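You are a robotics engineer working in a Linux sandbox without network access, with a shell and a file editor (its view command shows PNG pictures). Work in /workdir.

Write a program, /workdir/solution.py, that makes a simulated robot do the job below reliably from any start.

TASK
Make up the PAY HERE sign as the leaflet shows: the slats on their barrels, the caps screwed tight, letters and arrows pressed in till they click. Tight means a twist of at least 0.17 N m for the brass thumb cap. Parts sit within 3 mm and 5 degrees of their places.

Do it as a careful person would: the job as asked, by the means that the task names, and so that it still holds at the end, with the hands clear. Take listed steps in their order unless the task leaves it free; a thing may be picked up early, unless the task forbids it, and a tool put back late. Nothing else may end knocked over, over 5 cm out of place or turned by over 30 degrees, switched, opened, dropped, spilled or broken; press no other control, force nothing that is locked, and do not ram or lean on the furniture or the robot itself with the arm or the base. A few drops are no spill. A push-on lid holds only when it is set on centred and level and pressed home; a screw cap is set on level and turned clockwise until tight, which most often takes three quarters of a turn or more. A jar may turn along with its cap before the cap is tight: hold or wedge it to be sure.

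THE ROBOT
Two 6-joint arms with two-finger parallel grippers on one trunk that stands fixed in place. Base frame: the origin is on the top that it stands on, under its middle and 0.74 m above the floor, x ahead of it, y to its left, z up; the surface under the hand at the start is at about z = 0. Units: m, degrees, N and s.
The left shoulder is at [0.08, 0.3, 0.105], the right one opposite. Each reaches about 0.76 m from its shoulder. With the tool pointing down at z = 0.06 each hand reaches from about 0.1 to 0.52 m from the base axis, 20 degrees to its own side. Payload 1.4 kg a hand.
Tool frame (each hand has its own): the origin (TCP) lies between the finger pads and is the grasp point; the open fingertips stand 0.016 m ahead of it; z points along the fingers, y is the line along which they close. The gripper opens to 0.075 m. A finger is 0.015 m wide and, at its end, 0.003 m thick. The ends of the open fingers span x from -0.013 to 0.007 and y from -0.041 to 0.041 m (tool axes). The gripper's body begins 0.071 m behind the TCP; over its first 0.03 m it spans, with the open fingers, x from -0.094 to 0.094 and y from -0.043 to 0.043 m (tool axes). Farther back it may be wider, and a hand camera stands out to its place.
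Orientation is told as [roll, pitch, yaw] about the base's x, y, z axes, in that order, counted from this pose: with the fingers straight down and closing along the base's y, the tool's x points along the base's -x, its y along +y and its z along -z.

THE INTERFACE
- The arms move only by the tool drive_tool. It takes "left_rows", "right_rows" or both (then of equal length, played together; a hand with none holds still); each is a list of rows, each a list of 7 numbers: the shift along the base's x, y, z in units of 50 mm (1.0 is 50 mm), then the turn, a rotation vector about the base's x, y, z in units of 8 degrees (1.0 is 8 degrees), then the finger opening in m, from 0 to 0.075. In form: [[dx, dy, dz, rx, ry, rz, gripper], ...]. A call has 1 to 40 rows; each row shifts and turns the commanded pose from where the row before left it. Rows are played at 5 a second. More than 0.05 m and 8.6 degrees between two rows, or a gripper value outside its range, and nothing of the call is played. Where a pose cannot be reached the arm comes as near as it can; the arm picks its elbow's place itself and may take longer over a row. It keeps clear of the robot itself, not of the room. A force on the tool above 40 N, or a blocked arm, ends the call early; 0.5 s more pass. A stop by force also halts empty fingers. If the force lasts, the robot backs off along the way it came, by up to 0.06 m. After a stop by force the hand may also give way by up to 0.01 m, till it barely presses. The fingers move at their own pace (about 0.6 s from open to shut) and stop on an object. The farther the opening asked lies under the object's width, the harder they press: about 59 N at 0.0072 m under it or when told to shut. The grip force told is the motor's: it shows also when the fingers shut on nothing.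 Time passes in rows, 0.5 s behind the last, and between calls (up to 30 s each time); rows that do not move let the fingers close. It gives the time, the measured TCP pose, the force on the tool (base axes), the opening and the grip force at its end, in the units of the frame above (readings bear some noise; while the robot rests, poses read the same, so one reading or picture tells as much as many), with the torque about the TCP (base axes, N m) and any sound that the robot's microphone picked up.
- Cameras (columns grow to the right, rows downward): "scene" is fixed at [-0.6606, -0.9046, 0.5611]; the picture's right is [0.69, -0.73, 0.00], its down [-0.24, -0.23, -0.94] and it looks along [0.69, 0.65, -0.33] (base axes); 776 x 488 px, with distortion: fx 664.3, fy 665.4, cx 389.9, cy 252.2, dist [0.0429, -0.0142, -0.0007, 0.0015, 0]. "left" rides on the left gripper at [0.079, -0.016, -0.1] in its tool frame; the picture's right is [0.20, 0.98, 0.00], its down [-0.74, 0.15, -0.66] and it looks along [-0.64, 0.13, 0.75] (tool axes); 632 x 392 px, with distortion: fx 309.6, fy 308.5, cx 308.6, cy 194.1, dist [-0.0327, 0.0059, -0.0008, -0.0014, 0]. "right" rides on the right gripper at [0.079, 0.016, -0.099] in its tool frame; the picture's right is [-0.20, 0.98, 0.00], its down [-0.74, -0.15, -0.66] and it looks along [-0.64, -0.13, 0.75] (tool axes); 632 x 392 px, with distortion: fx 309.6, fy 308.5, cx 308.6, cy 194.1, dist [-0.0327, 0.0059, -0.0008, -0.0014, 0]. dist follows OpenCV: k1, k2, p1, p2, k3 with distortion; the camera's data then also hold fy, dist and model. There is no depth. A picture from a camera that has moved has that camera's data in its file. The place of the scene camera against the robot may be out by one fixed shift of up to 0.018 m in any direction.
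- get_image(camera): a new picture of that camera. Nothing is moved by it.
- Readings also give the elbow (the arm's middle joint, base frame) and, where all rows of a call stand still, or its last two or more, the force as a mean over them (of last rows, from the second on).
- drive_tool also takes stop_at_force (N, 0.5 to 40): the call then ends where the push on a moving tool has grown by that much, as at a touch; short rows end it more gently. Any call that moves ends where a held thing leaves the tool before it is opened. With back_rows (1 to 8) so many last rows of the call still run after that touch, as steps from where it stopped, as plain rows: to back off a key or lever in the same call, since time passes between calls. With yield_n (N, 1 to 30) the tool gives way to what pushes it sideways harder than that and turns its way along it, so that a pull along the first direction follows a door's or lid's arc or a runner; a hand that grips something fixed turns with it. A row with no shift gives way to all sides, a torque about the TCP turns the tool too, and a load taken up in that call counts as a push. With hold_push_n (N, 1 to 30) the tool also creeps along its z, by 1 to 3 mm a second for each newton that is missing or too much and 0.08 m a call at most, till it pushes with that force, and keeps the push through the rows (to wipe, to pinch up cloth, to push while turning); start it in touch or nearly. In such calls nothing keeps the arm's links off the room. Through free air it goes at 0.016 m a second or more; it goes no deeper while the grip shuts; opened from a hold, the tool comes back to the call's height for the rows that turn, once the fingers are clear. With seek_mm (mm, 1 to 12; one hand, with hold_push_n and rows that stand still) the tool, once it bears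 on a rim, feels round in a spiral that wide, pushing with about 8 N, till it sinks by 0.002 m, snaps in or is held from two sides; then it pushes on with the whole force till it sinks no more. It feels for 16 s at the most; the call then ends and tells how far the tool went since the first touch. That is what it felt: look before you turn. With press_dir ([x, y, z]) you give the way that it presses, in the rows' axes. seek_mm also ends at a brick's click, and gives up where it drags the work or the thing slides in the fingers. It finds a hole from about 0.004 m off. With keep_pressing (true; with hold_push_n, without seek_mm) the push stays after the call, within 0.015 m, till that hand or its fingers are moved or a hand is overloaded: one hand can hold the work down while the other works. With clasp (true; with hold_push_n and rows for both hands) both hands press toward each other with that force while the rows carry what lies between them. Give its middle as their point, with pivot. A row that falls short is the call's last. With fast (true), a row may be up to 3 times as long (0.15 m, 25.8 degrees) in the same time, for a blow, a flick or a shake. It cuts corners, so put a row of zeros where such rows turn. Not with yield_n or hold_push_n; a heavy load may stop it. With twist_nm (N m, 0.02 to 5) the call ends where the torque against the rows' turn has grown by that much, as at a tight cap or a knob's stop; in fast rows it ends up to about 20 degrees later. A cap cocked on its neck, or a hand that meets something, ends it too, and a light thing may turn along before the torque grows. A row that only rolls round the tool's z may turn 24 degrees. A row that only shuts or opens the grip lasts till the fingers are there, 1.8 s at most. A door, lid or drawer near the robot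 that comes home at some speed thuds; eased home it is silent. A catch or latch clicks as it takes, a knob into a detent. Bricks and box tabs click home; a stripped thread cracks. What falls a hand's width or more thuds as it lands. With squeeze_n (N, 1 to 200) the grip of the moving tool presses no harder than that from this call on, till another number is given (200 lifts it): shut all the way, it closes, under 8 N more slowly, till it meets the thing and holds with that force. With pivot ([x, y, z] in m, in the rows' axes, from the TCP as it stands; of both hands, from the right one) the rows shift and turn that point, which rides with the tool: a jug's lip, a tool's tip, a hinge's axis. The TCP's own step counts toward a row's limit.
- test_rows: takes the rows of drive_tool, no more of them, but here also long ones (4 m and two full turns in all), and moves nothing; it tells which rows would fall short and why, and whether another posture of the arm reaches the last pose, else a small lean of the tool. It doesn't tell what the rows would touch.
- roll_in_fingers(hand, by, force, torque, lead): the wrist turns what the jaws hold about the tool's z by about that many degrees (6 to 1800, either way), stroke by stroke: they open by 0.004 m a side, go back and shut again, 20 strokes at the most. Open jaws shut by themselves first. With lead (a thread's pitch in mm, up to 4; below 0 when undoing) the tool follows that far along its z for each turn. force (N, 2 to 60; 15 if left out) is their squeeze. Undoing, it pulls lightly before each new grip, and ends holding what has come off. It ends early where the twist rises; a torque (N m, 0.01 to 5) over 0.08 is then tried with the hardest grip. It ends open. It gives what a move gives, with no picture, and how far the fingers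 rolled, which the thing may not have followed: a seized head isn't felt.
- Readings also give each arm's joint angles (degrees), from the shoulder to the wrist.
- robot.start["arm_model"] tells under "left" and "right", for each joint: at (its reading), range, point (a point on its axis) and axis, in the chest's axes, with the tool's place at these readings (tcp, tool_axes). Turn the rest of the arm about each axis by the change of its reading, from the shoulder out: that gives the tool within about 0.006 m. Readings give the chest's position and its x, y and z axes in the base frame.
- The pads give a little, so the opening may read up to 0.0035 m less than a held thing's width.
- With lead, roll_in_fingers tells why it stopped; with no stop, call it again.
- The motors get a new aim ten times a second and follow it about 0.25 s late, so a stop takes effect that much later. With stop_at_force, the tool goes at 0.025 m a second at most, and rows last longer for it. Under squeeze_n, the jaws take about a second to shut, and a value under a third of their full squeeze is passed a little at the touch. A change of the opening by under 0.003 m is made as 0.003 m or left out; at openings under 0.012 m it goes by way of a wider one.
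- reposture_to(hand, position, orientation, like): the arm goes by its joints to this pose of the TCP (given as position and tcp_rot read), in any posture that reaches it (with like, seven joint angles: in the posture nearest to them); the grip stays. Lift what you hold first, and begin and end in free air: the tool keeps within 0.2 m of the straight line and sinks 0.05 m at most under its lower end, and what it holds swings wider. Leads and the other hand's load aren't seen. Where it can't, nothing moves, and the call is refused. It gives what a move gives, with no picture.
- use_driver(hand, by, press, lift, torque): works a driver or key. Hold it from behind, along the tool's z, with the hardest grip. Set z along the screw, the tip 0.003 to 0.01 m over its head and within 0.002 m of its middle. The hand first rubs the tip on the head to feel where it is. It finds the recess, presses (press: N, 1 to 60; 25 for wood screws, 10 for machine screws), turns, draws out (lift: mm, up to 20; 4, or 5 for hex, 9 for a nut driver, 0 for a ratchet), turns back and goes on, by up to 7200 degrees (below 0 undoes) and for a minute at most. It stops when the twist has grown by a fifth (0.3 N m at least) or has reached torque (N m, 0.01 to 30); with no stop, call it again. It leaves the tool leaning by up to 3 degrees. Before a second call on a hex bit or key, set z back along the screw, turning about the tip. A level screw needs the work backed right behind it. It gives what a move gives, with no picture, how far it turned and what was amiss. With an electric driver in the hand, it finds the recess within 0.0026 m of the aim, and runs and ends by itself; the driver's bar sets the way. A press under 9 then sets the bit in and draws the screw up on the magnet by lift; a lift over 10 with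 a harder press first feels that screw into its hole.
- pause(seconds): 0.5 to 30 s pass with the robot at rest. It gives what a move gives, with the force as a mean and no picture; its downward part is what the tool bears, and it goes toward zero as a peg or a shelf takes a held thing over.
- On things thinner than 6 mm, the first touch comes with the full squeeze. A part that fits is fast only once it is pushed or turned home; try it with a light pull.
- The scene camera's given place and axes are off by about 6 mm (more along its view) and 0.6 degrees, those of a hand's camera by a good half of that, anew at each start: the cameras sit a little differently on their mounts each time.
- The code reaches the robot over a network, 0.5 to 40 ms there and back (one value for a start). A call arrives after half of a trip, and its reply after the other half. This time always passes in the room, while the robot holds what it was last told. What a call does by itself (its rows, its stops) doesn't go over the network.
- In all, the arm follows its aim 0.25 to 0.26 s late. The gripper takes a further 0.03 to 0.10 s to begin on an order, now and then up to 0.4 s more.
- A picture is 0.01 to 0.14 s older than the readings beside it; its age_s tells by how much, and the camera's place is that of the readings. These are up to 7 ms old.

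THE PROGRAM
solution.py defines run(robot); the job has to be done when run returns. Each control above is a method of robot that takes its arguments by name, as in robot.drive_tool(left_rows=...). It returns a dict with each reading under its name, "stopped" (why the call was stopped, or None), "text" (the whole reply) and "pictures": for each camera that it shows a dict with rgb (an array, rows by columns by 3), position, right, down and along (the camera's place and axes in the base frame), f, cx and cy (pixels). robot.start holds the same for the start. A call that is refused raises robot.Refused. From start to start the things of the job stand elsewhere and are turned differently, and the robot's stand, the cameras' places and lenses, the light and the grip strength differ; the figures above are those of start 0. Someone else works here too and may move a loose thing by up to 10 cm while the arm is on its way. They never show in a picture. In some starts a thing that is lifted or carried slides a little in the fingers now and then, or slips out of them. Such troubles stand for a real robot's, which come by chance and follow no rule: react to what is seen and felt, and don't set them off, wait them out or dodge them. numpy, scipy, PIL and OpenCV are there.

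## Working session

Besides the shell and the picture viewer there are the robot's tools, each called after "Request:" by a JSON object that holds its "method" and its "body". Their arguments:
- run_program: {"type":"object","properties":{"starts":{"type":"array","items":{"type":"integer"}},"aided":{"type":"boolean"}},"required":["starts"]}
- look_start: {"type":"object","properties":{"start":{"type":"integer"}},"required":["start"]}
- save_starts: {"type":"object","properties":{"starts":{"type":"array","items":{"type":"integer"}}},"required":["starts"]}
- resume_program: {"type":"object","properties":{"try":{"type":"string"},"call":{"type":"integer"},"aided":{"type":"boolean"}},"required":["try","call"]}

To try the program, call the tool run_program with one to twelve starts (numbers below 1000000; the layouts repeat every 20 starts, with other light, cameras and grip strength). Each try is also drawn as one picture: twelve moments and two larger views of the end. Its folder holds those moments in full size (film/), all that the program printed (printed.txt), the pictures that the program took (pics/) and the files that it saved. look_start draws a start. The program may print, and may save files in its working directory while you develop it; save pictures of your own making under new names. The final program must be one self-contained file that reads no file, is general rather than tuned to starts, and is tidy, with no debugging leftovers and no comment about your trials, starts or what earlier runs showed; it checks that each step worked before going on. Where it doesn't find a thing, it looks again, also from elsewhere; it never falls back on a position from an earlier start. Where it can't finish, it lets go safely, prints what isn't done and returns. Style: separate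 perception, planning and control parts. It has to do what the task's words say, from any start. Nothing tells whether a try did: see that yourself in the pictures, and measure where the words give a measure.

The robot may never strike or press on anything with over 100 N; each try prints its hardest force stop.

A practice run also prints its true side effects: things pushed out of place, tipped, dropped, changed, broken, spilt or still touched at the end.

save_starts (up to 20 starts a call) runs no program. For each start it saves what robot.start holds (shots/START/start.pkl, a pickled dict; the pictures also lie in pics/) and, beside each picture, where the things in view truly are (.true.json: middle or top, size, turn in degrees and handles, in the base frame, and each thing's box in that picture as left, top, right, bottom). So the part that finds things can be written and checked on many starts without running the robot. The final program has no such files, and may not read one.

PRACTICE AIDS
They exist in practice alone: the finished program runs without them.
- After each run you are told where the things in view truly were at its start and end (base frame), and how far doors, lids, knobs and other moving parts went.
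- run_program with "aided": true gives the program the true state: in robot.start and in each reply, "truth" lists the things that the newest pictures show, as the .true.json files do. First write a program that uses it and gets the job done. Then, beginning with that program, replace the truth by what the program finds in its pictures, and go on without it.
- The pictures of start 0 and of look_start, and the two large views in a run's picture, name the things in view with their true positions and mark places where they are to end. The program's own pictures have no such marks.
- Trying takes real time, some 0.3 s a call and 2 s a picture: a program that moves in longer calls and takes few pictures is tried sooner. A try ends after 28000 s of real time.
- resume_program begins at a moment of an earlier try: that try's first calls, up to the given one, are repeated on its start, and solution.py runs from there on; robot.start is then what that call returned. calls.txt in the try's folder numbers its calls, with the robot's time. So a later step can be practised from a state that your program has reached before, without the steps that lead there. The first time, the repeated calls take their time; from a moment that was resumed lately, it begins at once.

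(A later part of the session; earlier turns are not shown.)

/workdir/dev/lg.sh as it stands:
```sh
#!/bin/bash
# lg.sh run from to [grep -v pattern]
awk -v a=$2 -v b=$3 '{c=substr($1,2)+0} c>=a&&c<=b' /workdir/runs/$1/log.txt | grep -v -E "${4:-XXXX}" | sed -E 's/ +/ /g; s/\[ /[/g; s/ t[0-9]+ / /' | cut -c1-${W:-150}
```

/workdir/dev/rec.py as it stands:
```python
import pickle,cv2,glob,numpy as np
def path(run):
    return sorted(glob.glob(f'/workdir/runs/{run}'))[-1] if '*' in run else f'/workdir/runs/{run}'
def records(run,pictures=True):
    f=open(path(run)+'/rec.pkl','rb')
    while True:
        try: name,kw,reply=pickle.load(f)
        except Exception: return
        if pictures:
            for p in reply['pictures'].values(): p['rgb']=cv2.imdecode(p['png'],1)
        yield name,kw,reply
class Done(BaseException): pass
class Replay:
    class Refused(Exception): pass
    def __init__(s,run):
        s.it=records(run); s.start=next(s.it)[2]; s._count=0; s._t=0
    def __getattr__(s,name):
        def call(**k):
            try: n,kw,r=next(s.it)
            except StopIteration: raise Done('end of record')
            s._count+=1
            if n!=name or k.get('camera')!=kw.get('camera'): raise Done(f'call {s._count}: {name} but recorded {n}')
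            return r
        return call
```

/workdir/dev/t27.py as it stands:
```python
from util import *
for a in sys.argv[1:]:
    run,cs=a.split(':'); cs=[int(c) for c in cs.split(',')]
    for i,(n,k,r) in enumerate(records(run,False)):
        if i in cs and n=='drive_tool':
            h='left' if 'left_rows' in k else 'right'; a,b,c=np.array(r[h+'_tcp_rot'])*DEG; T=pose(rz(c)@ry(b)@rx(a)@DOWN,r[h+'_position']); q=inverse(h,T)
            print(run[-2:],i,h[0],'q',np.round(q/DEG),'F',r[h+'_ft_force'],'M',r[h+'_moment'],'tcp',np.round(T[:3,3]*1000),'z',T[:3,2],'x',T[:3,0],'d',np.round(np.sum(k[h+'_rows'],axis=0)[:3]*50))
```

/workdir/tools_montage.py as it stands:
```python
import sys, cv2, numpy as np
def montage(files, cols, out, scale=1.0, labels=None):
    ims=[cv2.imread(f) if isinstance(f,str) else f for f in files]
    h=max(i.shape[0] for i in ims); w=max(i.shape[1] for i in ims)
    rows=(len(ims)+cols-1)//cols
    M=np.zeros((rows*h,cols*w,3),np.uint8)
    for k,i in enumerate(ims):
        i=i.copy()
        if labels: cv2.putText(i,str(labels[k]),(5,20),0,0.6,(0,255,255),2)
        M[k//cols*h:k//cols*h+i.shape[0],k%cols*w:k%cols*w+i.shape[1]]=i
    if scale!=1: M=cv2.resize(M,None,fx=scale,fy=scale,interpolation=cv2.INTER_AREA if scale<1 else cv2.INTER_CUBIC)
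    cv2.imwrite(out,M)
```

Request:
{"method": "run_program", "body": {"starts": [77,68,75,74,64], "aided": true}}

```text
start 77: the program ran to its end; ended at 1576 s after 954 calls; force stops 0; side effects: none; picture: runs/023_start77/film.png
truly, at the start (base frame, m): brass barrel middle [0.442, 0.037, 0.01], turned 142.0 degrees; brass barrel middle [0.335, -0.189, 0.01], turned 63.0 degrees; brass barrel middle [0.24, -0.231, 0.01], turned 48.0 degrees; brass barrel middle [0.473, -0.14, 0.01], turned -26.0 degrees; oak slat middle [0.38, 0.376, 0.006], turned 0.0 degrees; walnut slat middle [0.336, -0.076, 0.006], turned -2.0 degrees; brass thumb cap middle [0.296, -0.238, 0.007], turned -179.0 degrees; brass thumb cap middle [0.269, -0.323, 0.007], turned -76.0 degrees; brass thumb cap middle [0.428, -0.233, 0.007], turned -17.0 degrees; red arrow middle [0.536, 0.589, 0.01], turned 22.0 degrees; p-shaped letter middle [0.406, 0.578, 0.014], turned -88.0 degrees; a-shaped letter middle [0.154, 0.46, 0.009], turned -30.0 degrees; red arrow middle [0.296, 0.683, 0.01], turned -17.0 degrees; h-shaped letter middle [0.26, 0.452, 0.014], turned -88.0 degrees; e-shaped letter middle [0.452, 0.249, 0.01], turned 64.0 degrees; r-shaped letter middle [0.331, 0.574, 0.014], turned -88.0 degrees
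truly, at the end (base frame, m): brass barrel middle [0.353, 0.013, 0.028], turned 128.0 degrees; brass barrel middle [0.277, 0.014, 0.028], turned 111.0 degrees; oak slat middle [0.353, 0.149, 0.044], turned -90.0 degrees; walnut slat middle [0.277, 0.149, 0.044], turned -90.0 degrees; brass thumb cap middle [0.352, 0.013, 0.057], turned 170.0 degrees; brass thumb cap middle [0.276, 0.285, 0.057], turned -171.0 degrees; brass thumb cap middle [0.352, 0.285, 0.057], turned 58.0 degrees; brass thumb cap middle [0.276, 0.013, 0.057], turned -64.0 degrees; red arrow middle [0.353, 0.053, 0.052], turned -90.0 degrees; p-shaped letter middle [0.353, 0.197, 0.052], turned -90.0 degrees; a-shaped letter middle [0.353, 0.149, 0.052], turned -90.0 degrees; y-shaped letter middle [0.353, 0.101, 0.052], turned -90.0 degrees; red arrow middle [0.353, 0.245, 0.052], turned -91.0 degrees; h-shaped letter middle [0.277, 0.221, 0.052], turned -90.0 degrees; e-shaped letter middle [0.277, 0.173, 0.052], turned -89.0 degrees; r-shaped letter middle [0.277, 0.124, 0.052], turned -90.0 degrees
Setback: the walnut is not where it was
The sign is made up.

start 68: the program ran to its end; ended at 1908 s after 1237 calls; force stops 0; side effects: none; picture: runs/023_start68/film.png
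truly, at the start (base frame, m): brass barrel middle [0.28, -0.354, 0.01], turned -130.0 degrees; brass barrel middle [0.092, -0.459, 0.01], turned -137.0 degrees; brass barrel middle [0.228, -0.339, 0.01], turned 135.0 degrees; brass barrel middle [0.153, -0.095, 0.01], turned 143.0 degrees; oak slat middle [0.38, 0.176, 0.006], turned 0.0 degrees; walnut slat middle [0.355, -0.271, 0.006], turned 3.0 degrees; brass thumb cap middle [0.155, -0.153, 0.007], turned -119.0 degrees; brass thumb cap middle [0.31, -0.564, 0.007], turned 104.0 degrees; brass thumb cap middle [0.361, -0.415, 0.007], turned -18.0 degrees; brass thumb cap middle [0.494, -0.069, 0.007], turned 83.0 degrees; red arrow middle [0.124, 0.029, 0.01], turned -153.0 degrees; p-shaped letter middle [0.448, 0.483, 0.01], turned -95.0 degrees; a-shaped letter middle [0.534, 0.284, 0.009], turned 95.0 degrees; y-shaped letter middle [0.425, 0.287, 0.014], turned -92.0 degrees; red arrow middle [0.136, 0.362, 0.01], turned -178.0 degrees; h-shaped letter middle [0.491, 0.034, 0.01], turned 34.0 degrees
truly, at the end (base frame, m): brass barrel middle [0.354, -0.191, 0.028], turned 82.0 degrees; brass barrel middle [0.278, -0.191, 0.028], turned 91.0 degrees; oak slat middle [0.352, -0.055, 0.044], turned -89.0 degrees; walnut slat middle [0.276, -0.056, 0.044], turned -89.0 degrees; brass thumb cap middle [0.278, -0.192, 0.057], turned -72.0 degrees; brass thumb cap middle [0.273, 0.08, 0.057], turned 170.0 degrees; brass thumb cap middle [0.354, -0.19, 0.057], turned -164.0 degrees; brass thumb cap middle [0.349, 0.082, 0.057], turned 117.0 degrees; red arrow middle [0.353, -0.151, 0.052], turned -90.0 degrees; a-shaped letter middle [0.352, -0.055, 0.052], turned -89.0 degrees; y-shaped letter middle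 [0.353, -0.103, 0.052], turned -89.0 degrees; h-shaped letter middle [0.275, 0.016, 0.052], turned 91.0 degrees; e-shaped letter middle [0.275, -0.032, 0.052], turned -90.0 degrees; r-shaped letter middle [0.276, -0.08, 0.052], turned -89.0 degrees; e-shaped letter middle [0.277, -0.128, 0.052], turned -89.0 degrees; letter holder middle [0.352, 0.35, 0.006], turned -92.0 degrees
Setback: something is in the way
Setback: the E is not where it was
The sign is made up.

start 75: the program ran to its end; ended at 1858 s after 1171 calls; force stops 0; side effects: none; picture: runs/023_start75/film.png
truly, at the start (base frame, m): brass barrel middle [0.421, 0.131, 0.01], turned 81.0 degrees; brass barrel middle [0.507, -0.064, 0.01], turned 105.0 degrees; brass barrel middle [0.319, -0.252, 0.01], turned 120.0 degrees; oak slat middle [0.279, 0.437, 0.006], turned -3.0 degrees; walnut slat middle [0.315, -0.053, 0.006], turned 5.0 degrees; brass thumb cap middle [0.107, 0.008, 0.007], turned -79.0 degrees; brass thumb cap middle [0.407, -0.234, 0.007], turned -124.0 degrees; brass thumb cap middle [0.356, -0.339, 0.007], turned 115.0 degrees; brass thumb cap middle [0.343, -0.174, 0.007], turned 22.0 degrees; red arrow middle [0.295, 0.516, 0.014], turned -90.0 degrees; p-shaped letter middle [0.37, 0.636, 0.014], turned -90.0 degrees; a-shaped letter middle [0.587, 0.481, 0.009], turned -107.0 degrees; y-shaped letter middle [0.37, 0.516, 0.014], turned -90.0 degrees; red arrow middle [0.468, 0.646, 0.01], turned -89.0 degrees; h-shaped letter middle [0.36, 0.713, 0.01], turned 7.0 degrees; e-shaped letter middle [0.038, 0.462, 0.01], turned -69.0 degrees
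truly, at the end (base frame, m): brass barrel middle [0.224, 0.334, 0.028], turned 133.0 degrees; brass barrel middle [0.301, 0.333, 0.028], turned 101.0 degrees; oak slat middle [0.3, 0.198, 0.044], turned -90.0 degrees; walnut slat middle [0.224, 0.198, 0.044], turned -90.0 degrees; brass thumb cap middle [0.3, 0.334, 0.057], turned 163.0 degrees; brass thumb cap middle [0.224, 0.334, 0.057], turned -168.0 degrees; red arrow middle [0.301, 0.294, 0.052], turned -90.0 degrees; p-shaped letter middle [0.301, 0.246, 0.052], turned -90.0 degrees; a-shaped letter middle [0.3, 0.198, 0.052], turned -90.0 degrees; y-shaped letter middle [0.3, 0.15, 0.052], turned -91.0 degrees; red arrow middle [0.3, 0.102, 0.052], turned -90.0 degrees; h-shaped letter middle [0.225, 0.27, 0.052], turned -90.0 degrees; r-shaped letter middle [0.224, 0.174, 0.052], turned -90.0 degrees; e-shaped letter middle [0.224, 0.222, 0.052], turned -91.0 degrees; letter holder middle [0.295, 0.576, 0.006], turned -90.0 degrees; sign back board middle [0.262, 0.198, 0.029], turned -90.0 degrees
Setback: the barrel is not where it was
Setback: the barrel is not where it was
Setback: something is in the way
Setback: the A is not in the fingers
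Setback: the A is not in the fingers
Setback: the A is not in the fingers
The sign is made up.

start 74: the program ran to its end; ended at 1802 s after 1096 calls; force stops 0; side effects: none; picture: runs/023_start74/film.png
truly, at the start (base frame, m): brass barrel middle [0.061, 0.053, 0.01], turned 11.0 degrees; brass barrel middle [0.384, -0.296, 0.01], turned 9.0 degrees; brass barrel middle [0.363, -0.179, 0.01], turned -101.0 degrees; brass barrel middle [0.47, 0.112, 0.01], turned 66.0 degrees; oak slat middle [0.38, 0.376, 0.006], turned 0.0 degrees; walnut slat middle [0.37, -0.091, 0.006], turned -4.0 degrees; brass thumb cap middle [0.526, -0.179, 0.007], turned 12.0 degrees; brass thumb cap middle [0.396, -0.228, 0.007], turned 24.0 degrees; brass thumb cap middle [0.159, -0.255, 0.007], turned 109.0 degrees; red arrow middle [0.124, 0.472, 0.01], turned -8.0 degrees; p-shaped letter middle [0.535, 0.602, 0.01], turned 135.0 degrees; a-shaped letter middle [0.27, 0.526, 0.014], turned -90.0 degrees; y-shaped letter middle [0.498, 0.447, 0.009], turned 3.0 degrees; red arrow middle [0.182, 0.236, 0.01], turned 97.0 degrees; h-shaped letter middle [0.062, 0.456, 0.01], turned 31.0 degrees; e-shaped letter middle [0.384, 0.681, 0.01], turned 167.0 degrees
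truly, at the end (base frame, m): brass barrel middle [0.353, 0.286, 0.028], turned -54.0 degrees; oak slat middle [0.354, 0.151, 0.044], turned -90.0 degrees; walnut slat middle [0.278, 0.15, 0.044], turned -90.0 degrees; brass thumb cap middle [0.353, 0.014, 0.057], turned -7.0 degrees; brass thumb cap middle [0.277, 0.014, 0.057], turned -167.0 degrees; a-shaped letter middle [0.354, 0.151, 0.052], turned -90.0 degrees; y-shaped letter middle [0.354, 0.103, 0.052], turned -90.0 degrees; red arrow middle [0.354, 0.055, 0.052], turned -90.0 degrees; h-shaped letter middle [0.278, 0.222, 0.052], turned -90.0 degrees; e-shaped letter middle [0.278, 0.174, 0.052], turned -90.0 degrees; r-shaped letter middle [0.278, 0.126, 0.052], turned -90.0 degrees; e-shaped letter middle [0.278, 0.078, 0.052], turned -90.0 degrees; letter holder middle [0.345, 0.526, 0.006], turned -90.0 degrees; sign back board middle [0.315, 0.15, 0.029], turned -90.0 degrees
Setback: the cap is not where it was
Setback: something is in the way
Setback: something is in the way
Setback: the E is not where it was
Setback: something is in the way
Setback: the E is not where it was
The sign is made up.

start 64: the program ran to its end; ended at 1612 s after 936 calls; force stops 0; side effects: none; picture: runs/023_start64/film.png
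truly, at the start (base frame, m): brass barrel middle [0.44, -0.314, 0.01], turned -87.0 degrees; brass barrel middle [0.452, -0.012, 0.01], turned -14.0 degrees; brass barrel middle [0.39, -0.209, 0.01], turned 1.0 degrees; brass barrel middle [0.302, -0.142, 0.01], turned 109.0 degrees; oak slat middle [0.328, 0.423, 0.006], turned 0.0 degrees; walnut slat middle [0.241, -0.049, 0.006], turned 174.0 degrees; brass thumb cap middle [0.424, 0.107, 0.007], turned 80.0 degrees; brass thumb cap middle [0.493, -0.081, 0.007], turned 120.0 degrees; red arrow middle [0.481, 0.615, 0.01], turned -179.0 degrees; p-shaped letter middle [0.392, 0.341, 0.01], turned 15.0 degrees; a-shaped letter middle [0.124, 0.589, 0.009], turned 171.0 degrees; y-shaped letter middle [0.207, 0.72, 0.009], turned -45.0 degrees; red arrow middle [0.554, 0.448, 0.01], turned -172.0 degrees; h-shaped letter middle [0.399, 0.23, 0.01], turned -102.0 degrees; e-shaped letter middle [0.355, 0.698, 0.01], turned -89.0 degrees; r-shaped letter middle [0.032, 0.431, 0.01], turned -15.0 degrees
truly, at the end (base frame, m): brass barrel middle [0.228, 0.334, 0.028], turned 108.0 degrees; brass barrel middle [0.304, 0.334, 0.028], turned 86.0 degrees; brass barrel middle [0.303, 0.063, 0.028], turned 54.0 degrees; oak slat middle [0.304, 0.198, 0.044], turned -90.0 degrees; walnut slat middle [0.228, 0.198, 0.044], turned -90.0 degrees; brass thumb cap middle [0.227, 0.062, 0.057], turned -162.0 degrees; brass thumb cap middle [0.304, 0.334, 0.057], turned 141.0 degrees; brass thumb cap middle [0.303, 0.062, 0.057], turned -57.0 degrees; brass thumb cap middle [0.228, 0.334, 0.057], turned 94.0 degrees; red arrow middle [0.304, 0.294, 0.052], turned -90.0 degrees; p-shaped letter middle [0.304, 0.247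, 0.052], turned -90.0 degrees; a-shaped letter middle [0.304, 0.198, 0.052], turned -90.0 degrees; y-shaped letter middle [0.304, 0.15, 0.052], turned -91.0 degrees; red arrow middle [0.304, 0.102, 0.052], turned -90.0 degrees; h-shaped letter middle [0.228, 0.27, 0.052], turned -90.0 degrees; e-shaped letter middle [0.228, 0.126, 0.052], turned -91.0 degrees
Setback: something is in the way
Setback: the arrow is not where it was
Setback: the arrow is not where it was
The sign is made up.
```

```bash
cd /workdir; cp tmp/final_021.py solution.py; for s in 64 68 74 75; do echo "== $s"; grep -nE "SETBACK" -B7 runs/023_start$s/log.txt | grep -vE "track|near|in_fingers" | cut -d- -f2- | cut -c1-200; done
```

```text
== 64
c79 t119     measured barrel (0.95, 1.0, 13) [ 2.2 -1.1  0.3  0.3  0.8 -9.6]
c81 t120     measured barrel (0.84, 0.89, 10) [ -0.2  -2.   -0.2   0.8  -0.1 -18.7]
58:c83 t122 SETBACK something is in the way
-
c639 t1161   touch [-0.7 -0.1  1.3] F [0.  0.1 0.6]
c640 t1165     SAID heard: snap
c640 t1165   pressed left 20 tilt 9.03 [-1.3  0.8 -2.4] F [-2.9 -0.8 21.1] True
c642 t1168 PLAN arrow [541.7 449.5  19.7] slot 10 left cost 6.18 final tilt 10.00 w 44.00 
c644 t1173     wider (0.03, 0) (0.23, 93)
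c644 t1173     measured arrow (0.0, 1.0, 0) [ 4.6 -6.1 -0.  -0.  -0.1  6. ]
621:c644 t1173 SETBACK the arrow is not where it was
-
c677 t1218   touch [ 0.7 -0.5  1.8] F [ 1.4 -0.5  3.2]
c678 t1222     SAID heard: snap
c678 t1222   pressed left 20 tilt 8.99 [ 0.3  0.4 -2.1] F [-2.1  0.6 20.1] True
c680 t1226 PLAN arrow [490.6 622.1  34.4] slot 10 left cost 10.35 final tilt 20.00 w 44.00 
c682 t1238     wider (0.29, 4) (0.31, 91)
c682 t1238     measured arrow (0.28, 1.0, 12) [-8.6 -1.4 -0.6 -0.  -0.8 -1.1]
660:c682 t1238 SETBACK the arrow is not where it was
== 68
c1163 t1792     SAID heard: snap
c1163 t1792   pressed left 20 tilt 9.20 [ 0.6 -0.7 -1.9] F [-0.2  1.1 19.4] True
c1166 t1797 PLAN E [629.7 239.7  19.5] slot 18 left cost 19.79 STAGED tilt 30.00 w 25.80 
c1168 t1804     measured E (1.0, 1.0, 16) [-1.6  2.9 -1.6  1.4 -0.1 -0.1]
c1170 t1805     measured E (0.99, 1.0, 1) [-0.3  0.9  0.5 -0.1  0.1 -0.1]
1042:c1174 t1810 SETBACK something is in the way
-
c1193 t1840   feel E [-1.9 -2.9  3.   1.2 -0.4  0.4]  w 26.50
c1195 t1843   down [-0.7  0.1 -1.5 -0.   0.2 -0. ] F [-0.1 -1.   2. ]
c1199 t1846     wider (0.8, 21) (0.94, 22)
c1199 t1846     measured E (0.94, 1.0, 2) [ -9.1   4.1  -3.6  -7.8 -20.5   2.4]
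1063:c1199 t1846 SETBACK the E is not where it was
== 74
c412 t648     twist 51.08 53.48 [18. -5. 16.] F [1.4 1.4 2.2]
c413 t650     twist 47.08 50.08 [-16.  -1.  34.] F [2.  1.4 4.1]
c414 t651     twist 43.08 46.48 [ 4. -6. 35.] F [1.7 0.6 2.1]
c417 t654 PLAN cap [ 537.1 -180.1   14.6] slot 8 right cost 10.09 STAGED tilt 0.00 w 25.00 
c419 t666     wider (-2.64, 1) (0.13, 87)
c419 t666     measured cap (0.0, 1.0, 0) [-1.7 -3.3 -0.   0.   0.  -0. ]
356:c419 t666 SETBACK the cap is not where it was
-
c761 t1295     measured arrow (1.0, 1.0, 1) [-2.   0.5 -0.3 -0.3  0.1 -0.9]
c762 t1296     SAID left hand out of reach, approached as far as the arm can: row 2 (row 2: the arm would meet the robot's body; short by 0.009 m and 0.0 degrees)
c763 t1296     measured arrow (1.0, 1.0, 0) [-0.1  0.3 -0.1  0.   0.2 -0. ]
c764 t1297     SAID left hand out of reach, approached as far as the arm can: row 1 (row 1: the arm would meet the robot's body; short by 0.011 m and 0.0 degrees)
673:c764 t1297 SETBACK something is in the way
-
c768 t1310     measured arrow (1.0, 1.0, 0) [ 0.  -0.  -0.2 -0.  -0.2  0.1]
c769 t1312     SAID left hand out of reach, approached as far as the arm can: row 2 (row 2: the arm would meet the robot's body; short by 0.01 m and 0.0 degrees)
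c770 t1312     measured arrow (1.0, 1.0, 0) [ 0.2  0.1 -0.1 -0.   0.  -0. ]
c771 t1312     SAID left hand out of reach, approached as far as the arm can: row 1 (row 1: the arm would meet the robot's body; short by 0.012 m and 0.0 degrees)
685:c771 t1312 SETBACK something is in the way
-
c1023 t1702   down [ 0.7 -0.8 -0.5  0.1  0.  -0.4] F [0.  0.1 5.3]
c1027 t1706     wider (0.61, 7) (0.92, 22)
c1027 t1706     measured E (1.0, 0.82, 0) [ -8.    3.   -1.1  -9.5 -20.4   0.3]
955:c1027 t1706 SETBACK the E is not where it was
-
c1041 t1726 route left spare -0.18
c1043 t1730   feel E [-1.2 -0.1  2.3 -0.1 -5.6  0.3] SLID w 43.00
c1043 t1730   hover [ 1.9 -2.7 21.   1.8 -7.9 -1. ]
978:c1046 t1733 SETBACK something is in the way
-
c1053 t1746   feel E [ 0.2 -0.  -0.2 -0.3 -0.  -0.2]  w 43.00
c1055 t1748   down [ 0.1  0.3 -2.3  0.1  0.  -0.1] F [ 0.2 -0.6  2. ]
c1059 t1752     wider (0.66, 1) (1.0, 26)
c1059 t1752     measured E (1.0, 1.0, 2) [ -8.1   3.9  -3.4  -6.7 -24.7   0.7]
993:c1059 t1752 SETBACK the E is not where it was
== 75
c117 t172     measured barrel (0.84, 0.59, 16) [-0.1 -0.1  0.1  0.6 -0.8 -3.4]
c117 t172 PLAN barrel [ 319.3 -255.7   20. ] slot 2 right cost 9.61 STAGED tilt 0.00 w 20.00 
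c117 t172 route left spare -0.24
c120 t187     wider (0.04, 1) (0.11, 94)
c120 t187     measured barrel (0.01, 1.0, 1) [-2.6  1.2 -0.1  0.  -0.  -0.1]
94:c120 t187 SETBACK the barrel is not where it was
c122 t190 PLAN barrel [ 350.8 -216.7   20.5] slot 2 right cost 9.62 STAGED tilt 0.00 w 20.00 
c124 t199     wider (0.04, 1) (0.14, 91)
c124 t199     measured barrel (0.01, 1.0, 1) [-1.5  2.8  0.  -0.   0.  -0. ]
99:c124 t199 SETBACK the barrel is not where it was
-
c257 t384 PLAN walnut [316.4 -54.8  11.9] slot 5 left cost 0.99 final tilt 0.00 w 56.00 
247:c264 t392 SETBACK something is in the way
-
c884 t1455     measured A (0.97, 0.92, 0) [ 1.9  1.9 -0.6  0.5 -0.4 -0.5]
c886 t1456     wider (0.62, 13) (0.63, 165)
c886 t1456     measured A (0.72, 0.86, 15) [  -2.2    0.   -12.5    0.7 -179.1   -0.7]
c886 t1456     flipped A 14.93 0.03 -0.43
c893 t1466   at grasp [-1.6 -0.6 -1.7 -0.  -0.   0.1] F [-2.3 -1.  -0.6]
c894 t1467   gripped 0.00 of 10.30 [-2.5 -1.2 -4.1  0.1  0.1 -0. ] F [-0.6 -1.3  1.1]
745:c894 t1467 SETBACK the A is not in the fingers
c897 t1470 PLAN A [585.  479.7  22.9] slot 12 left cost 23.85 STAGED tilt 20.00 w 10.30 ROUGH
c899 t1474     measured A (1.0, 0.91, 13) [-1.7  2.9 -1.3 -0.  -2.9 -4.1]
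c901 t1476     measured A (0.84, 0.71, 5) [ 0.7 -1.9  1.  -0.7  2.5  2.6]
c908 t1483   at grasp [-0.8 -0.7 -1.4 -0.2 -0.2 -0.2] F [-0.6 -0.3 -0.8]
c909 t1484   gripped 0.00 of 10.30 [-2.8 -0.8 -3.8 -0.1 -0.3  0.2] F [7.3 4.3 1.7]
753:c909 t1484 SETBACK the A is not in the fingers
c912 t1487 PLAN A [586.2 480.5  22.5] slot 12 left cost 29.16 STAGED tilt 38.00 w 10.30 ROUGH
c914 t1492     measured A (0.82, 1.0, 4) [ 0.6 -1.4  0.9  0.1  0.4  2. ]
c916 t1494     measured A (0.81, 0.89, 0) [-0.2 -3.2 -0.1  0.  -0.8  0.6]
c921 t1499   at grasp [-0.4 -0.4 -0.  -0.  -0.  -0.1] F [-1.  -0.3 -0.6]
c922 t1500   gripped 0.00 of 10.30 [-1.  -0.4  0.1  0.  -0.2  0.1] F [-0.1  0.  -0.5]
761:c922 t1500 SETBACK the A is not in the fingers
```

```bash
cd /workdir/dev; W=220 ./lg.sh 023_start75 880 950 "track|near|in_fingers"; python3 showc.py 4 2 -1 023_start75:884,886,899,901,914,916,927,929
```

```text
c880 SAID heard: snap
c880 pressed left 20 tilt 8.98 [1.3 -0.8 -1.9] F [-1.5 1.1 20.9] True
c882 PLAN A [590.8 481.3 18.6] slot 12 left cost 19.36 STAGED tilt 20.00 w 10.30 ROUGH
c884 measured A (0.97, 0.92, 0) [1.9 1.9 -0.6 0.5 -0.4 -0.5]
c886 wider (0.62, 13) (0.63, 165)
c886 measured A (0.72, 0.86, 15) [-2.2 0. -12.5 0.7 -179.1 -0.7]
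c886 flipped A 14.93 0.03 -0.43
c893 at grasp [-1.6 -0.6 -1.7 -0. -0. 0.1] F [-2.3 -1. -0.6]
c894 gripped 0.00 of 10.30 [-2.5 -1.2 -4.1 0.1 0.1 -0. ] F [-0.6 -1.3 1.1]
c894 SETBACK the A is not in the fingers
c897 PLAN A [585. 479.7 22.9] slot 12 left cost 23.85 STAGED tilt 20.00 w 10.30 ROUGH
c899 measured A (1.0, 0.91, 13) [-1.7 2.9 -1.3 -0. -2.9 -4.1]
c901 measured A (0.84, 0.71, 5) [0.7 -1.9 1. -0.7 2.5 2.6]
c908 at grasp [-0.8 -0.7 -1.4 -0.2 -0.2 -0.2] F [-0.6 -0.3 -0.8]
c909 gripped 0.00 of 10.30 [-2.8 -0.8 -3.8 -0.1 -0.3 0.2] F [7.3 4.3 1.7]
c909 SETBACK the A is not in the fingers
c912 PLAN A [586.2 480.5 22.5] slot 12 left cost 29.16 STAGED tilt 38.00 w 10.30 ROUGH
c914 measured A (0.82, 1.0, 4) [0.6 -1.4 0.9 0.1 0.4 2. ]
c916 measured A (0.81, 0.89, 0) [-0.2 -3.2 -0.1 0. -0.8 0.6]
c921 at grasp [-0.4 -0.4 -0. -0. -0. -0.1] F [-1. -0.3 -0.6]
c922 gripped 0.00 of 10.30 [-1. -0.4 0.1 0. -0.2 0.1] F [-0.1 0. -0.5]
c922 SETBACK the A is not in the fingers
c925 PLAN A [581.6 481.5 23.2] slot 12 left cost 29.05 STAGED tilt 20.00 w 10.30 ROUGH
c927 measured A (1.0, 0.92, 13) [-1.7 6.3 -1.3 0.6 -2.3 -3.9]
c929 measured A (0.85, 0.78, 14) [-1.8 1.5 -1.5 0.4 0.6 0.2]
c936 at grasp [-1. -0.3 -1. 0.1 -0.2 0.3] F [-1.1 -1.2 -1.5]
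c937 gripped 8.70 of 10.30 [-1.1 -0.3 -1. -0.1 -0.2 -0.2] F [0.5 0.2 1.2]
c939 feel A [-2.5 1. 2.2 3.5 -0.5 0.5] w 8.70
c939 set down at [432.2 280. 20. 0. 0. -90. ]
c941 feel A [1.1 -0.8 -1.6 -1.1 0.4 -0.2] w 8.70
c943 down [-0.6 0.1 0.4 -0.2 -0. -0. ] F [0.8 -0.2 3.4]
c947 measured A (1.0, 0.91, 0) [-3.2 -1.1 0.8 0.8 0.1 1.1]
c947 PLAN A [430.4 285.4 18.2] slot 12 left cost 0.11 final tilt 0.00 w 44.00 
c947 route left spare -0.11
c949 measured A (1.0, 1.0, 0) [-0.1 0.5 -0.1 -1.1 -0.5 0.7]
```

View /workdir/tmp/a.png

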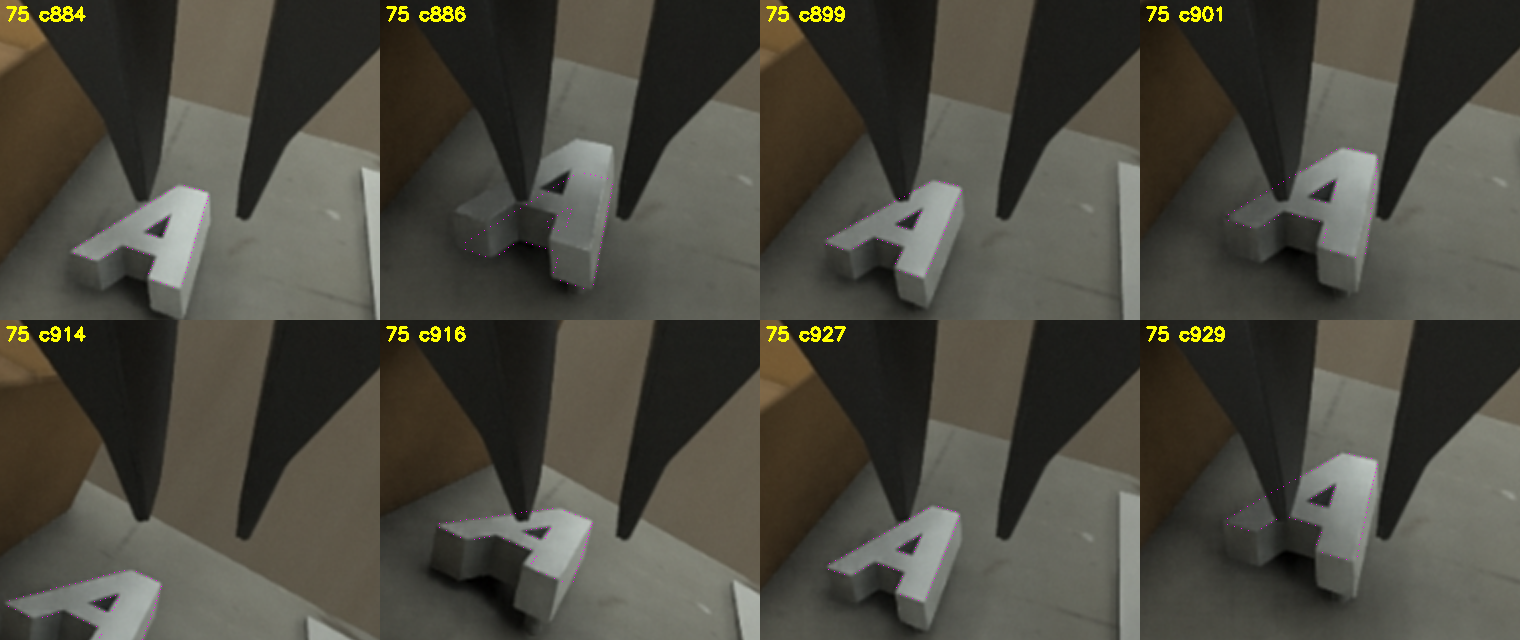

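```bash
cd /workdir/dev; W=200; export W; ./lg.sh 023_start75 884 886 "track"; echo; ./lg.sh 023_start75 257 272 "near"; python3 t27.py 023_start75:260,261,262,263,264; echo; ./lg.sh 023_start64 77 92 "near"; python3 t27.py 023_start64:78,80,82,83; echo;  ./lg.sh 023_start74 759 785 "near|track|SAID"; cat t31.py; echo; ./lg.sh 023_start74 1028 1050 "near|track"; python3 t27.py 023_start74:1042,1044,1045,1046
```

```text
c884 near A (0.97, 0.92, 0)
c884 measured A (0.97, 0.92, 0) [1.9 1.9 -0.6 0.5 -0.4 -0.5]
c886 near A (0.7, 0.85, 28)
c886 wider (0.62, 13) (0.63, 165)
c886 measured A (0.72, 0.86, 15) [-2.2 0. -12.5 0.7 -179.1 -0.7]
c886 flipped A 14.93 0.03 -0.43

c257 track oak 1.00 108 x 44 44 sur 0
c257 track plate 1.00 69 x 8 8 sur 1
c257 PLAN walnut [316.4 -54.8 11.9] slot 5 left cost 0.99 final tilt 0.00 w 56.00 
c259 track oak 1.00 43 x 23 23 sur 2
c259 track walnut 0.96 119 x 51 53 sur 4
c259 track plate 1.00 56 x 48 48 sur 11
c261 track oak 1.00 24 x 12 12 sur 3
c261 track walnut 0.94 96 x 33 36 sur 1
c261 track plate 1.00 56 x 49 49 sur 8
c264 SETBACK something is in the way
c266 PLAN walnut [316.3 -55. 12. ] slot 5 left cost 5.98 final tilt 0.00 w 56.00 
c268 track oak 1.00 43 x 23 23 sur 1
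c268 track walnut 0.95 120 x 51 53 sur 5
c268 track plate 1.00 56 x 48 48 sur 9
c270 track oak 1.00 24 x 12 12 sur 3
c270 track walnut 0.96 107 x 39 41 sur 2
c270 track plate 1.00 56 x 49 49 sur 5
75 260 l q [-50.  46.  59.  75.   1. -54.] F [-0.2, -0.2, -0.5] M [0.02, 0.0, 0.0] tcp [314. -55.  41.] z [ 0.    0.01 -1.  ] x [-1.   -0.07 -0.01] d [  0.  -1. -30.]
75 262 l q [-50.  46.  61.  73.   1. -54.] F [-0.1, -0.4, 0.3] M [0.02, 0.0, 0.0] tcp [314. -53.  31.] z [ 0.    0.02 -1.  ] x [-1.   -0.07 -0.01] d [ 1.  3. -5.]
75 263 l q [-50.  45.  62.  73.   1. -54.] F [-0.4, 0.3, -0.3] M [0.06, 0.0, 0.01] tcp [315. -52.  35.] z [ 0.01  0.01 -1.  ] x [-1.   -0.07 -0.01] d [1. 0. 4.]
75 264 l q [-50.  46.  59.  75.   1. -54.] F [-1.4, -0.1, -0.3] M [0.01, 0.0, 0.0] tcp [317. -54.  42.] z [ 0.02  0.01 -1.  ] x [-1.   -0.07 -0.02] d [ 0. -1.  1.]

c79 track walnut 0.94 107 x 44 48 sur 28
c79 track plate 1.00 35 x 16 16 sur 12
c79 measured barrel (0.95, 1.0, 13) [2.2 -1.1 0.3 0.3 0.8 -9.6]
c81 track walnut 0.93 74 x 27 30 sur 40
c81 measured barrel (0.84, 0.89, 10) [-0.2 -2. -0.2 0.8 -0.1 -18.7]
c83 SETBACK something is in the way
c84 SAID left hand out of reach, approached as far as the arm can: row 1 (row 1: joint 4 at its end (1 is at the shoulder); short by 0.005 m and 0.0 degrees)
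c84 EASE [-45.4 60.8 31.5 78.9 0. 74.5]
c86 PLAN barrel [380.7 -207.3 19.9] slot 1 right cost 1.06 final tilt 0.00 w 20.00 
c89 track walnut 0.97 76 x 31 33 sur 3
c89 measured barrel (0.88, 1.0, 9) [1.1 -2.2 0.2 1.1 1.4 5.2]
c91 track walnut 0.97 58 x 27 29 sur 1
c91 measured barrel (0.91, 1.0, 7) [-0.2 -0.3 0.2 -0.4 0.7 7.7]
64 78 l q [-45.  52.  41.  81.  -1.  75.] F [5.3, -4.7, 1.4] M [-0.02, 0.04, 0.0] tcp [436. -20.  78.] z [ 0.07 -0.1  -0.99] x [ 0.5   0.87 -0.05] d [ 271. -468.  -26.]
64 80 l q [-45.  59.  34.  79.  -0.  75.] F [-6.0, 5.1, -3.1] M [-0.17, -0.19, -0.03] tcp [455. -35.  50.] z [ 0.1  -0.11 -0.99] x [ 0.5   0.87 -0.05] d [ 13. -11. -29.]
64 82 l q [-45.  62.  28.  76.  -0.  75.] F [-0.3, 0.7, -2.7] M [-0.45, -0.43, 0.0] tcp [474. -55.  50.] z [ 0.16 -0.17 -0.97] x [ 0.5   0.86 -0.07] d [ 1. -4. -2.]
64 83 l q [-45.  61.  31.  79.   0.  75.] F [2.5, -1.0, -1.0] M [-0.44, -0.45, -0.03] tcp [458. -42.  45.] z [ 0.11 -0.11 -0.99] x [ 0.5   0.86 -0.04] d [-18.  15.  -2.]

c759 PLAN arrow [196.4 237.4 19.7] slot 14 left cost 5.91 final tilt 0.00 w 44.00 
c761 measured arrow (1.0, 1.0, 1) [-2. 0.5 -0.3 -0.3 0.1 -0.9]
c763 measured arrow (1.0, 1.0, 0) [-0.1 0.3 -0.1 0. 0.2 -0. ]
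c764 SETBACK something is in the way
c766 PLAN arrow [195.9 235.2 19.3] slot 14 left cost 10.54 final tilt 0.00 w 44.00 
c768 measured arrow (1.0, 1.0, 0) [0. -0. -0.2 -0. -0.2 0.1]
c770 measured arrow (1.0, 1.0, 0) [0.2 0.1 -0.1 -0. 0. -0. ]
c771 SETBACK something is in the way
c773 PLAN arrow [195.8 235.4 19.1] slot 14 left cost 11.55 STAGED tilt 0.00 w 44.00 
c773 route left spare -0.23
c775 measured arrow (1.0, 1.0, 1) [-0.7 -0.8 -0.4 0.2 -0.1 0.6]
c777 measured arrow (0.97, 1.0, 4) [-0.6 -0.5 -0.9 -0. -0.2 0.2]
c782 at grasp [-0.2 0.1 0.6 0.2 0.1 -0. ] F [-0.6 0.1 0.4]
c783 gripped 42.80 of 44.00 [0.8 -0.1 0.6 0.1 0.3 -0.1] F [0.9 0.4 -0.2]
c785 in_fingers arrow (1.0, 2) None None
c785 feel arrow [-0.9 0.3 -0.4 -0.2 0. -0.1] w 42.80
c785 set down at [190. 220.1 20. -0. 0. 180. ]
from util import *
import pickle,sol
sol._LOG['file']=open('/dev/null','w')
for a in sys.argv[1:]:
    run,cs=a.split(':'); cs=[int(c) for c in cs.split(',')]
    V=load_views(run)[:24]; w=World(); w.set_out(V)
    class Rb: pass
    for i,(n,k,r) in enumerate(records(run,False)):
        if n=='start':
            rb=Rb(); rb.start=r; arms={h:Arm(rb,h,w.estimator) for h in HANDS}
        elif 'left_position' in r:
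            for h in HANDS:
                if h+'_rows' in k:
                    arms[h].note(r)
                    if i in cs:
                        a=arms[h]; G=gripper_points(h,round(a.opening,3)); P=apply(a.pose,G)
                        D=cv2.distanceTransform((w.fixed<0.05).astype(np.uint8),cv2.DIST_L2,5)*2
                        d=FINE.value(D,P); over=d==0; hh=P[:,2]-FINE.value(w.fixed,P)
                        o=np.argsort(np.where(over,hh,9))[:3]; low=np.argsort(np.where(P[:,2]<0.075,d,999))[:2]
                        print(run[-2:],i,'tcp',a.pose[:3,3]*1000,'w',a.opening,'\n   over:',[(np.round(G[j]*1000).tolist(),np.round(P[j]*1000).tolist()) for j in o],'\n   beside:',[(np.round(G[j]*1000).tolist(),np.round(P[j]*1000).tolist(),round(float(d[j]))) for j in low])
        if n=='get_image' and (run[-2:],i) in (('43',635),('43',843)):
            p=r['pictures']['left']; p['rgb']=cv2.imdecode(p['png'],1); a=arms['left']; v=View('left',p,a.opening,a.lag); w.estimator.admit(v)
            for b,t in {635:[((17,338),(0,215)),((361,168),(361,97))],843:[((994-632,162),(1006-632,62))]}[i]:
                B=v.ground(np.array([(631,391)],float)-b,0)[0]
                zs=np.arange(0.03,0.12,0.001); d=[norm(v.ground(np.array([(631,391)],float)-t,z)[0][:2]-B[:2]) for z in zs]
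                print('  corner',B*1000,'top',zs[np.argmin(d)]*1000,min(d)*1000)
    cells=FINE.points(0)[(w.fixed>0.069)&(w.fixed<0.071)&(FINE.points(0)[...,0]>0.4)]
    for s in (1,-1): c=cells[np.sign(cells[:,1]-np.mean(cells[:,1]))==s]; print('  box x from',c[:,0].min(),'y',c[:,1].min(),c[:,1].max())

c1029 PLAN E [215.6 180.6 18.9] slot 18 left cost 6.51 final tilt -12.00 w 44.00 
c1031 measured E (1.0, 1.0, 8) [0.4 -0.1 -0.1 2.5 6.6 0.8]
c1033 measured E (1.0, 1.0, 0) [-0.5 0.1 -0. -0.5 0.2 -0.1]
c1038 at grasp [-0.4 0.2 -0.1 -0.2 0.2 0. ] F [0. -0.3 0.5]
c1039 gripped 43.00 of 44.00 [-0.3 0.2 0. -0. 0.1 -0.2] F [-0.7 0.6 2.1]
c1041 in_fingers E (0.8, 29) (0.83, 6) [-2.3 0.4 2. 0.7 -7.3 -0.1]
c1041 feel E [-1.2 0.7 -0.1 0.7 -2.6 -0.3] w 43.00
c1041 route left spare -0.18
c1043 in_fingers E (1.0, 78) (0.97, 0) [-1.2 -0.1 2.3 -0.1 -5.6 0.3]
c1043 feel E [-1.2 -0.1 2.3 -0.1 -5.6 0.3] SLID w 43.00
c1043 hover [1.9 -2.7 21. 1.8 -7.9 -1. ]
c1046 SETBACK something is in the way
c1047 SAID left hand out of reach, approached as far as the arm can: row 1 (row 1: joint 4 at its end (1 is at the shoulder); short by 0.007 m and 0.0 degrees)
c1047 EASE [-54.6 33.6 76.9 87.5 12.6 34.5]
74 1042 l q [-54.  26.  81.  85.  10.  36.] F [-1.6, 0.8, -0.8] M [-0.02, 0.01, 0.01] tcp [283.  85. 109.] z [ 0.02  0.26 -0.96] x [0.02 0.96 0.26] d [  77. -104.   60.]
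74 1044 l q [-54.  34.  76.  88.  13.  35.] F [-0.1, 0.3, -0.5] M [0.0, -0.02, -0.03] tcp [291.  82.  89.] z [ 0.    0.37 -0.93] x [0.01 0.93 0.37] d [  7.  -4. -22.]
74 1045 l q [-54.  34.  77.  88.  13.  34.] F [0.1, 0.3, -1.0] M [0.0, -0.01, -0.03] tcp [290.  82.  88.] z [ 0.    0.37 -0.93] x [0.01 0.93 0.37] d [-2. -1. -2.]
74 1046 l q [-55.  34.  77.  87.  13.  34.] F [-0.9, -0.7, 0.5] M [0.02, 0.01, -0.01] tcp [289.  82.  87.] z [ 0.    0.37 -0.93] x [0.02 0.93 0.37] d [-1. -0. -0.]
```

```bash
cd /workdir; cmp solution.py tmp/final_021.py && echo "solution == final_021"; wc -l solution.py src/*.py; diff -r tmp/src_021 src | head -120; ls runs | tail -8
```

```text
solution == final_021
  2844 solution.py
   164 src/10_geometry.py
   163 src/20_parts.py
    80 src/30_arm.py
   432 src/40_tracking.py
   135 src/45_estimator.py
   389 src/50_finding.py
   418 src/55_world.py
   454 src/60_planning.py
   145 src/70_arms.py
   212 src/80_skills.py
   223 src/85_fitting.py
    84 src/90_job.py
  5743 total
diff -r tmp/src_021/10_geometry.py src/10_geometry.py
12c12
< from collections import Counter
---
> from collections import Counter, defaultdict
diff -r tmp/src_021/20_parts.py src/20_parts.py
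119a120,135
> def downward(azimuth, tilt):
>     """The direction of a part's own that points down when it is tilted by so much toward this side."""
>     return rz(azimuth) @ ry(-tilt) @ (0, 0, -1)
> 
> 
> def tipping_point(kind, azimuth):
>     """How far a part can be tilted toward this side and still fall back upright."""
>     points, tilts = extremes(kind) - middle_of(kind), np.arange(91) * DEG
>     down = downward(azimuth, tilts)
>     for _ in range(150):   # it rolls about its lowest point, a degree at a time
>         lever = np.cross(np.cross(down, points[np.argmax(down @ points.T, axis=1)]), down)
>         down -= DEG * lever / np.maximum(norm(lever), 1e-9)[:, None]
>         down /= norm(down)[:, None]
>     return tilts[np.argmax(down[:, 2] > -np.cos(45 * DEG))]
> 
> 
diff -r tmp/src_021/60_planning.py src/60_planning.py
47a48,53
> def alike(tools, T):
>     """Which of these tool poses are much the same as the pose T."""
>     turned_alike = np.einsum("...ij,ij", tools[..., :3, :3], T[:3, :3]) > 1 + 2 * np.cos(22 * DEG)
>     return turned_alike & (norm(tools[..., :3, 3] - T[:3, 3]) < 0.02)
> 
> 
154,156d159
<     def direction(azimuth, tilt):
<         return rz(azimuth) @ ry(-tilt * DEG) @ (0, 0, -1)
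< 
159,161c162,164
<         short = 21 if kind == "barrel" else 32
<         return [(direction(azimuth, abs(end - share * short)), stances(kind)[0], 3 * share)
<                 for share in (0.5, 0.75, 1) for end in (0, 180)[:1 + (kind == "barrel")]]
---
>         short = 0.45 * tipping_point(kind, azimuth)
>         return [(downward(azimuth, abs(end - share * short)), stances(kind)[0], 3 * share)
>                 for share in (0.5, 0.75, 1) for end in (0, np.pi)[:1 + (kind == "barrel")]]
165c168
<     return [(direction(azimuth, 90 + short), laid(kind, direction(azimuth, 90)), short / 2)
---
>     return [(downward(azimuth, (90 + short) * DEG), laid(kind, downward(azimuth, 90 * DEG)), short / 2)
239,240c242,243
<         self.failures = []          # tool poses that did not work, with their hands
<         self.detours = Counter()    # how often a kind of part was set down since one was last fitted
---
>         self.failures = []                  # tool poses that did not work, with their hands
>         self.detours = defaultdict(list)    # the grasps with which a kind was set down since one was last fitted
262,263c265
<             alike = np.einsum("...ij,ij", tools[..., :3, :3], failed[:3, :3]) > 1 + 2 * np.cos(22 * DEG)
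<             cost += 5 * (alike & (norm(tools[..., :3, 3] - failed[:3, 3]) < 0.02))
---
>             cost += 5 * alike(tools, failed)
334c336
<         plans, onward = [Carry(np.inf, None, None, None, False)], {}
---
>         plans, onward, detours = [Carry(np.inf, None, None, None, False)], {}, self.detours[part.kind]
336a339,340
>             for earlier in detours[:-1]:   # what has not helped so far is better done another way
>                 taking += 2 * alike(np.array([grasp.offset for grasp in choice]), earlier.offset)
343c347
<                 plans.append(Carry(cost.min() + REGRASP_COST * (1 + self.detours[part.kind] / 2), hand, grasp,
---
>                 plans.append(Carry(cost.min() + REGRASP_COST * (1 + len(detours) / 2), hand, grasp,
diff -r tmp/src_021/90_job.py src/90_job.py
23c23
<             del self.planner.detours[part.kind]
---
>             self.planner.detours[part.kind].clear()
25c25
<             self.planner.detours[part.kind] += 1
---
>             self.planner.detours[part.kind].append(carry.grasp)
022_start78
022_start79
023_start64
023_start68
023_start74
023_start75
023_start77
sol_009.py
```

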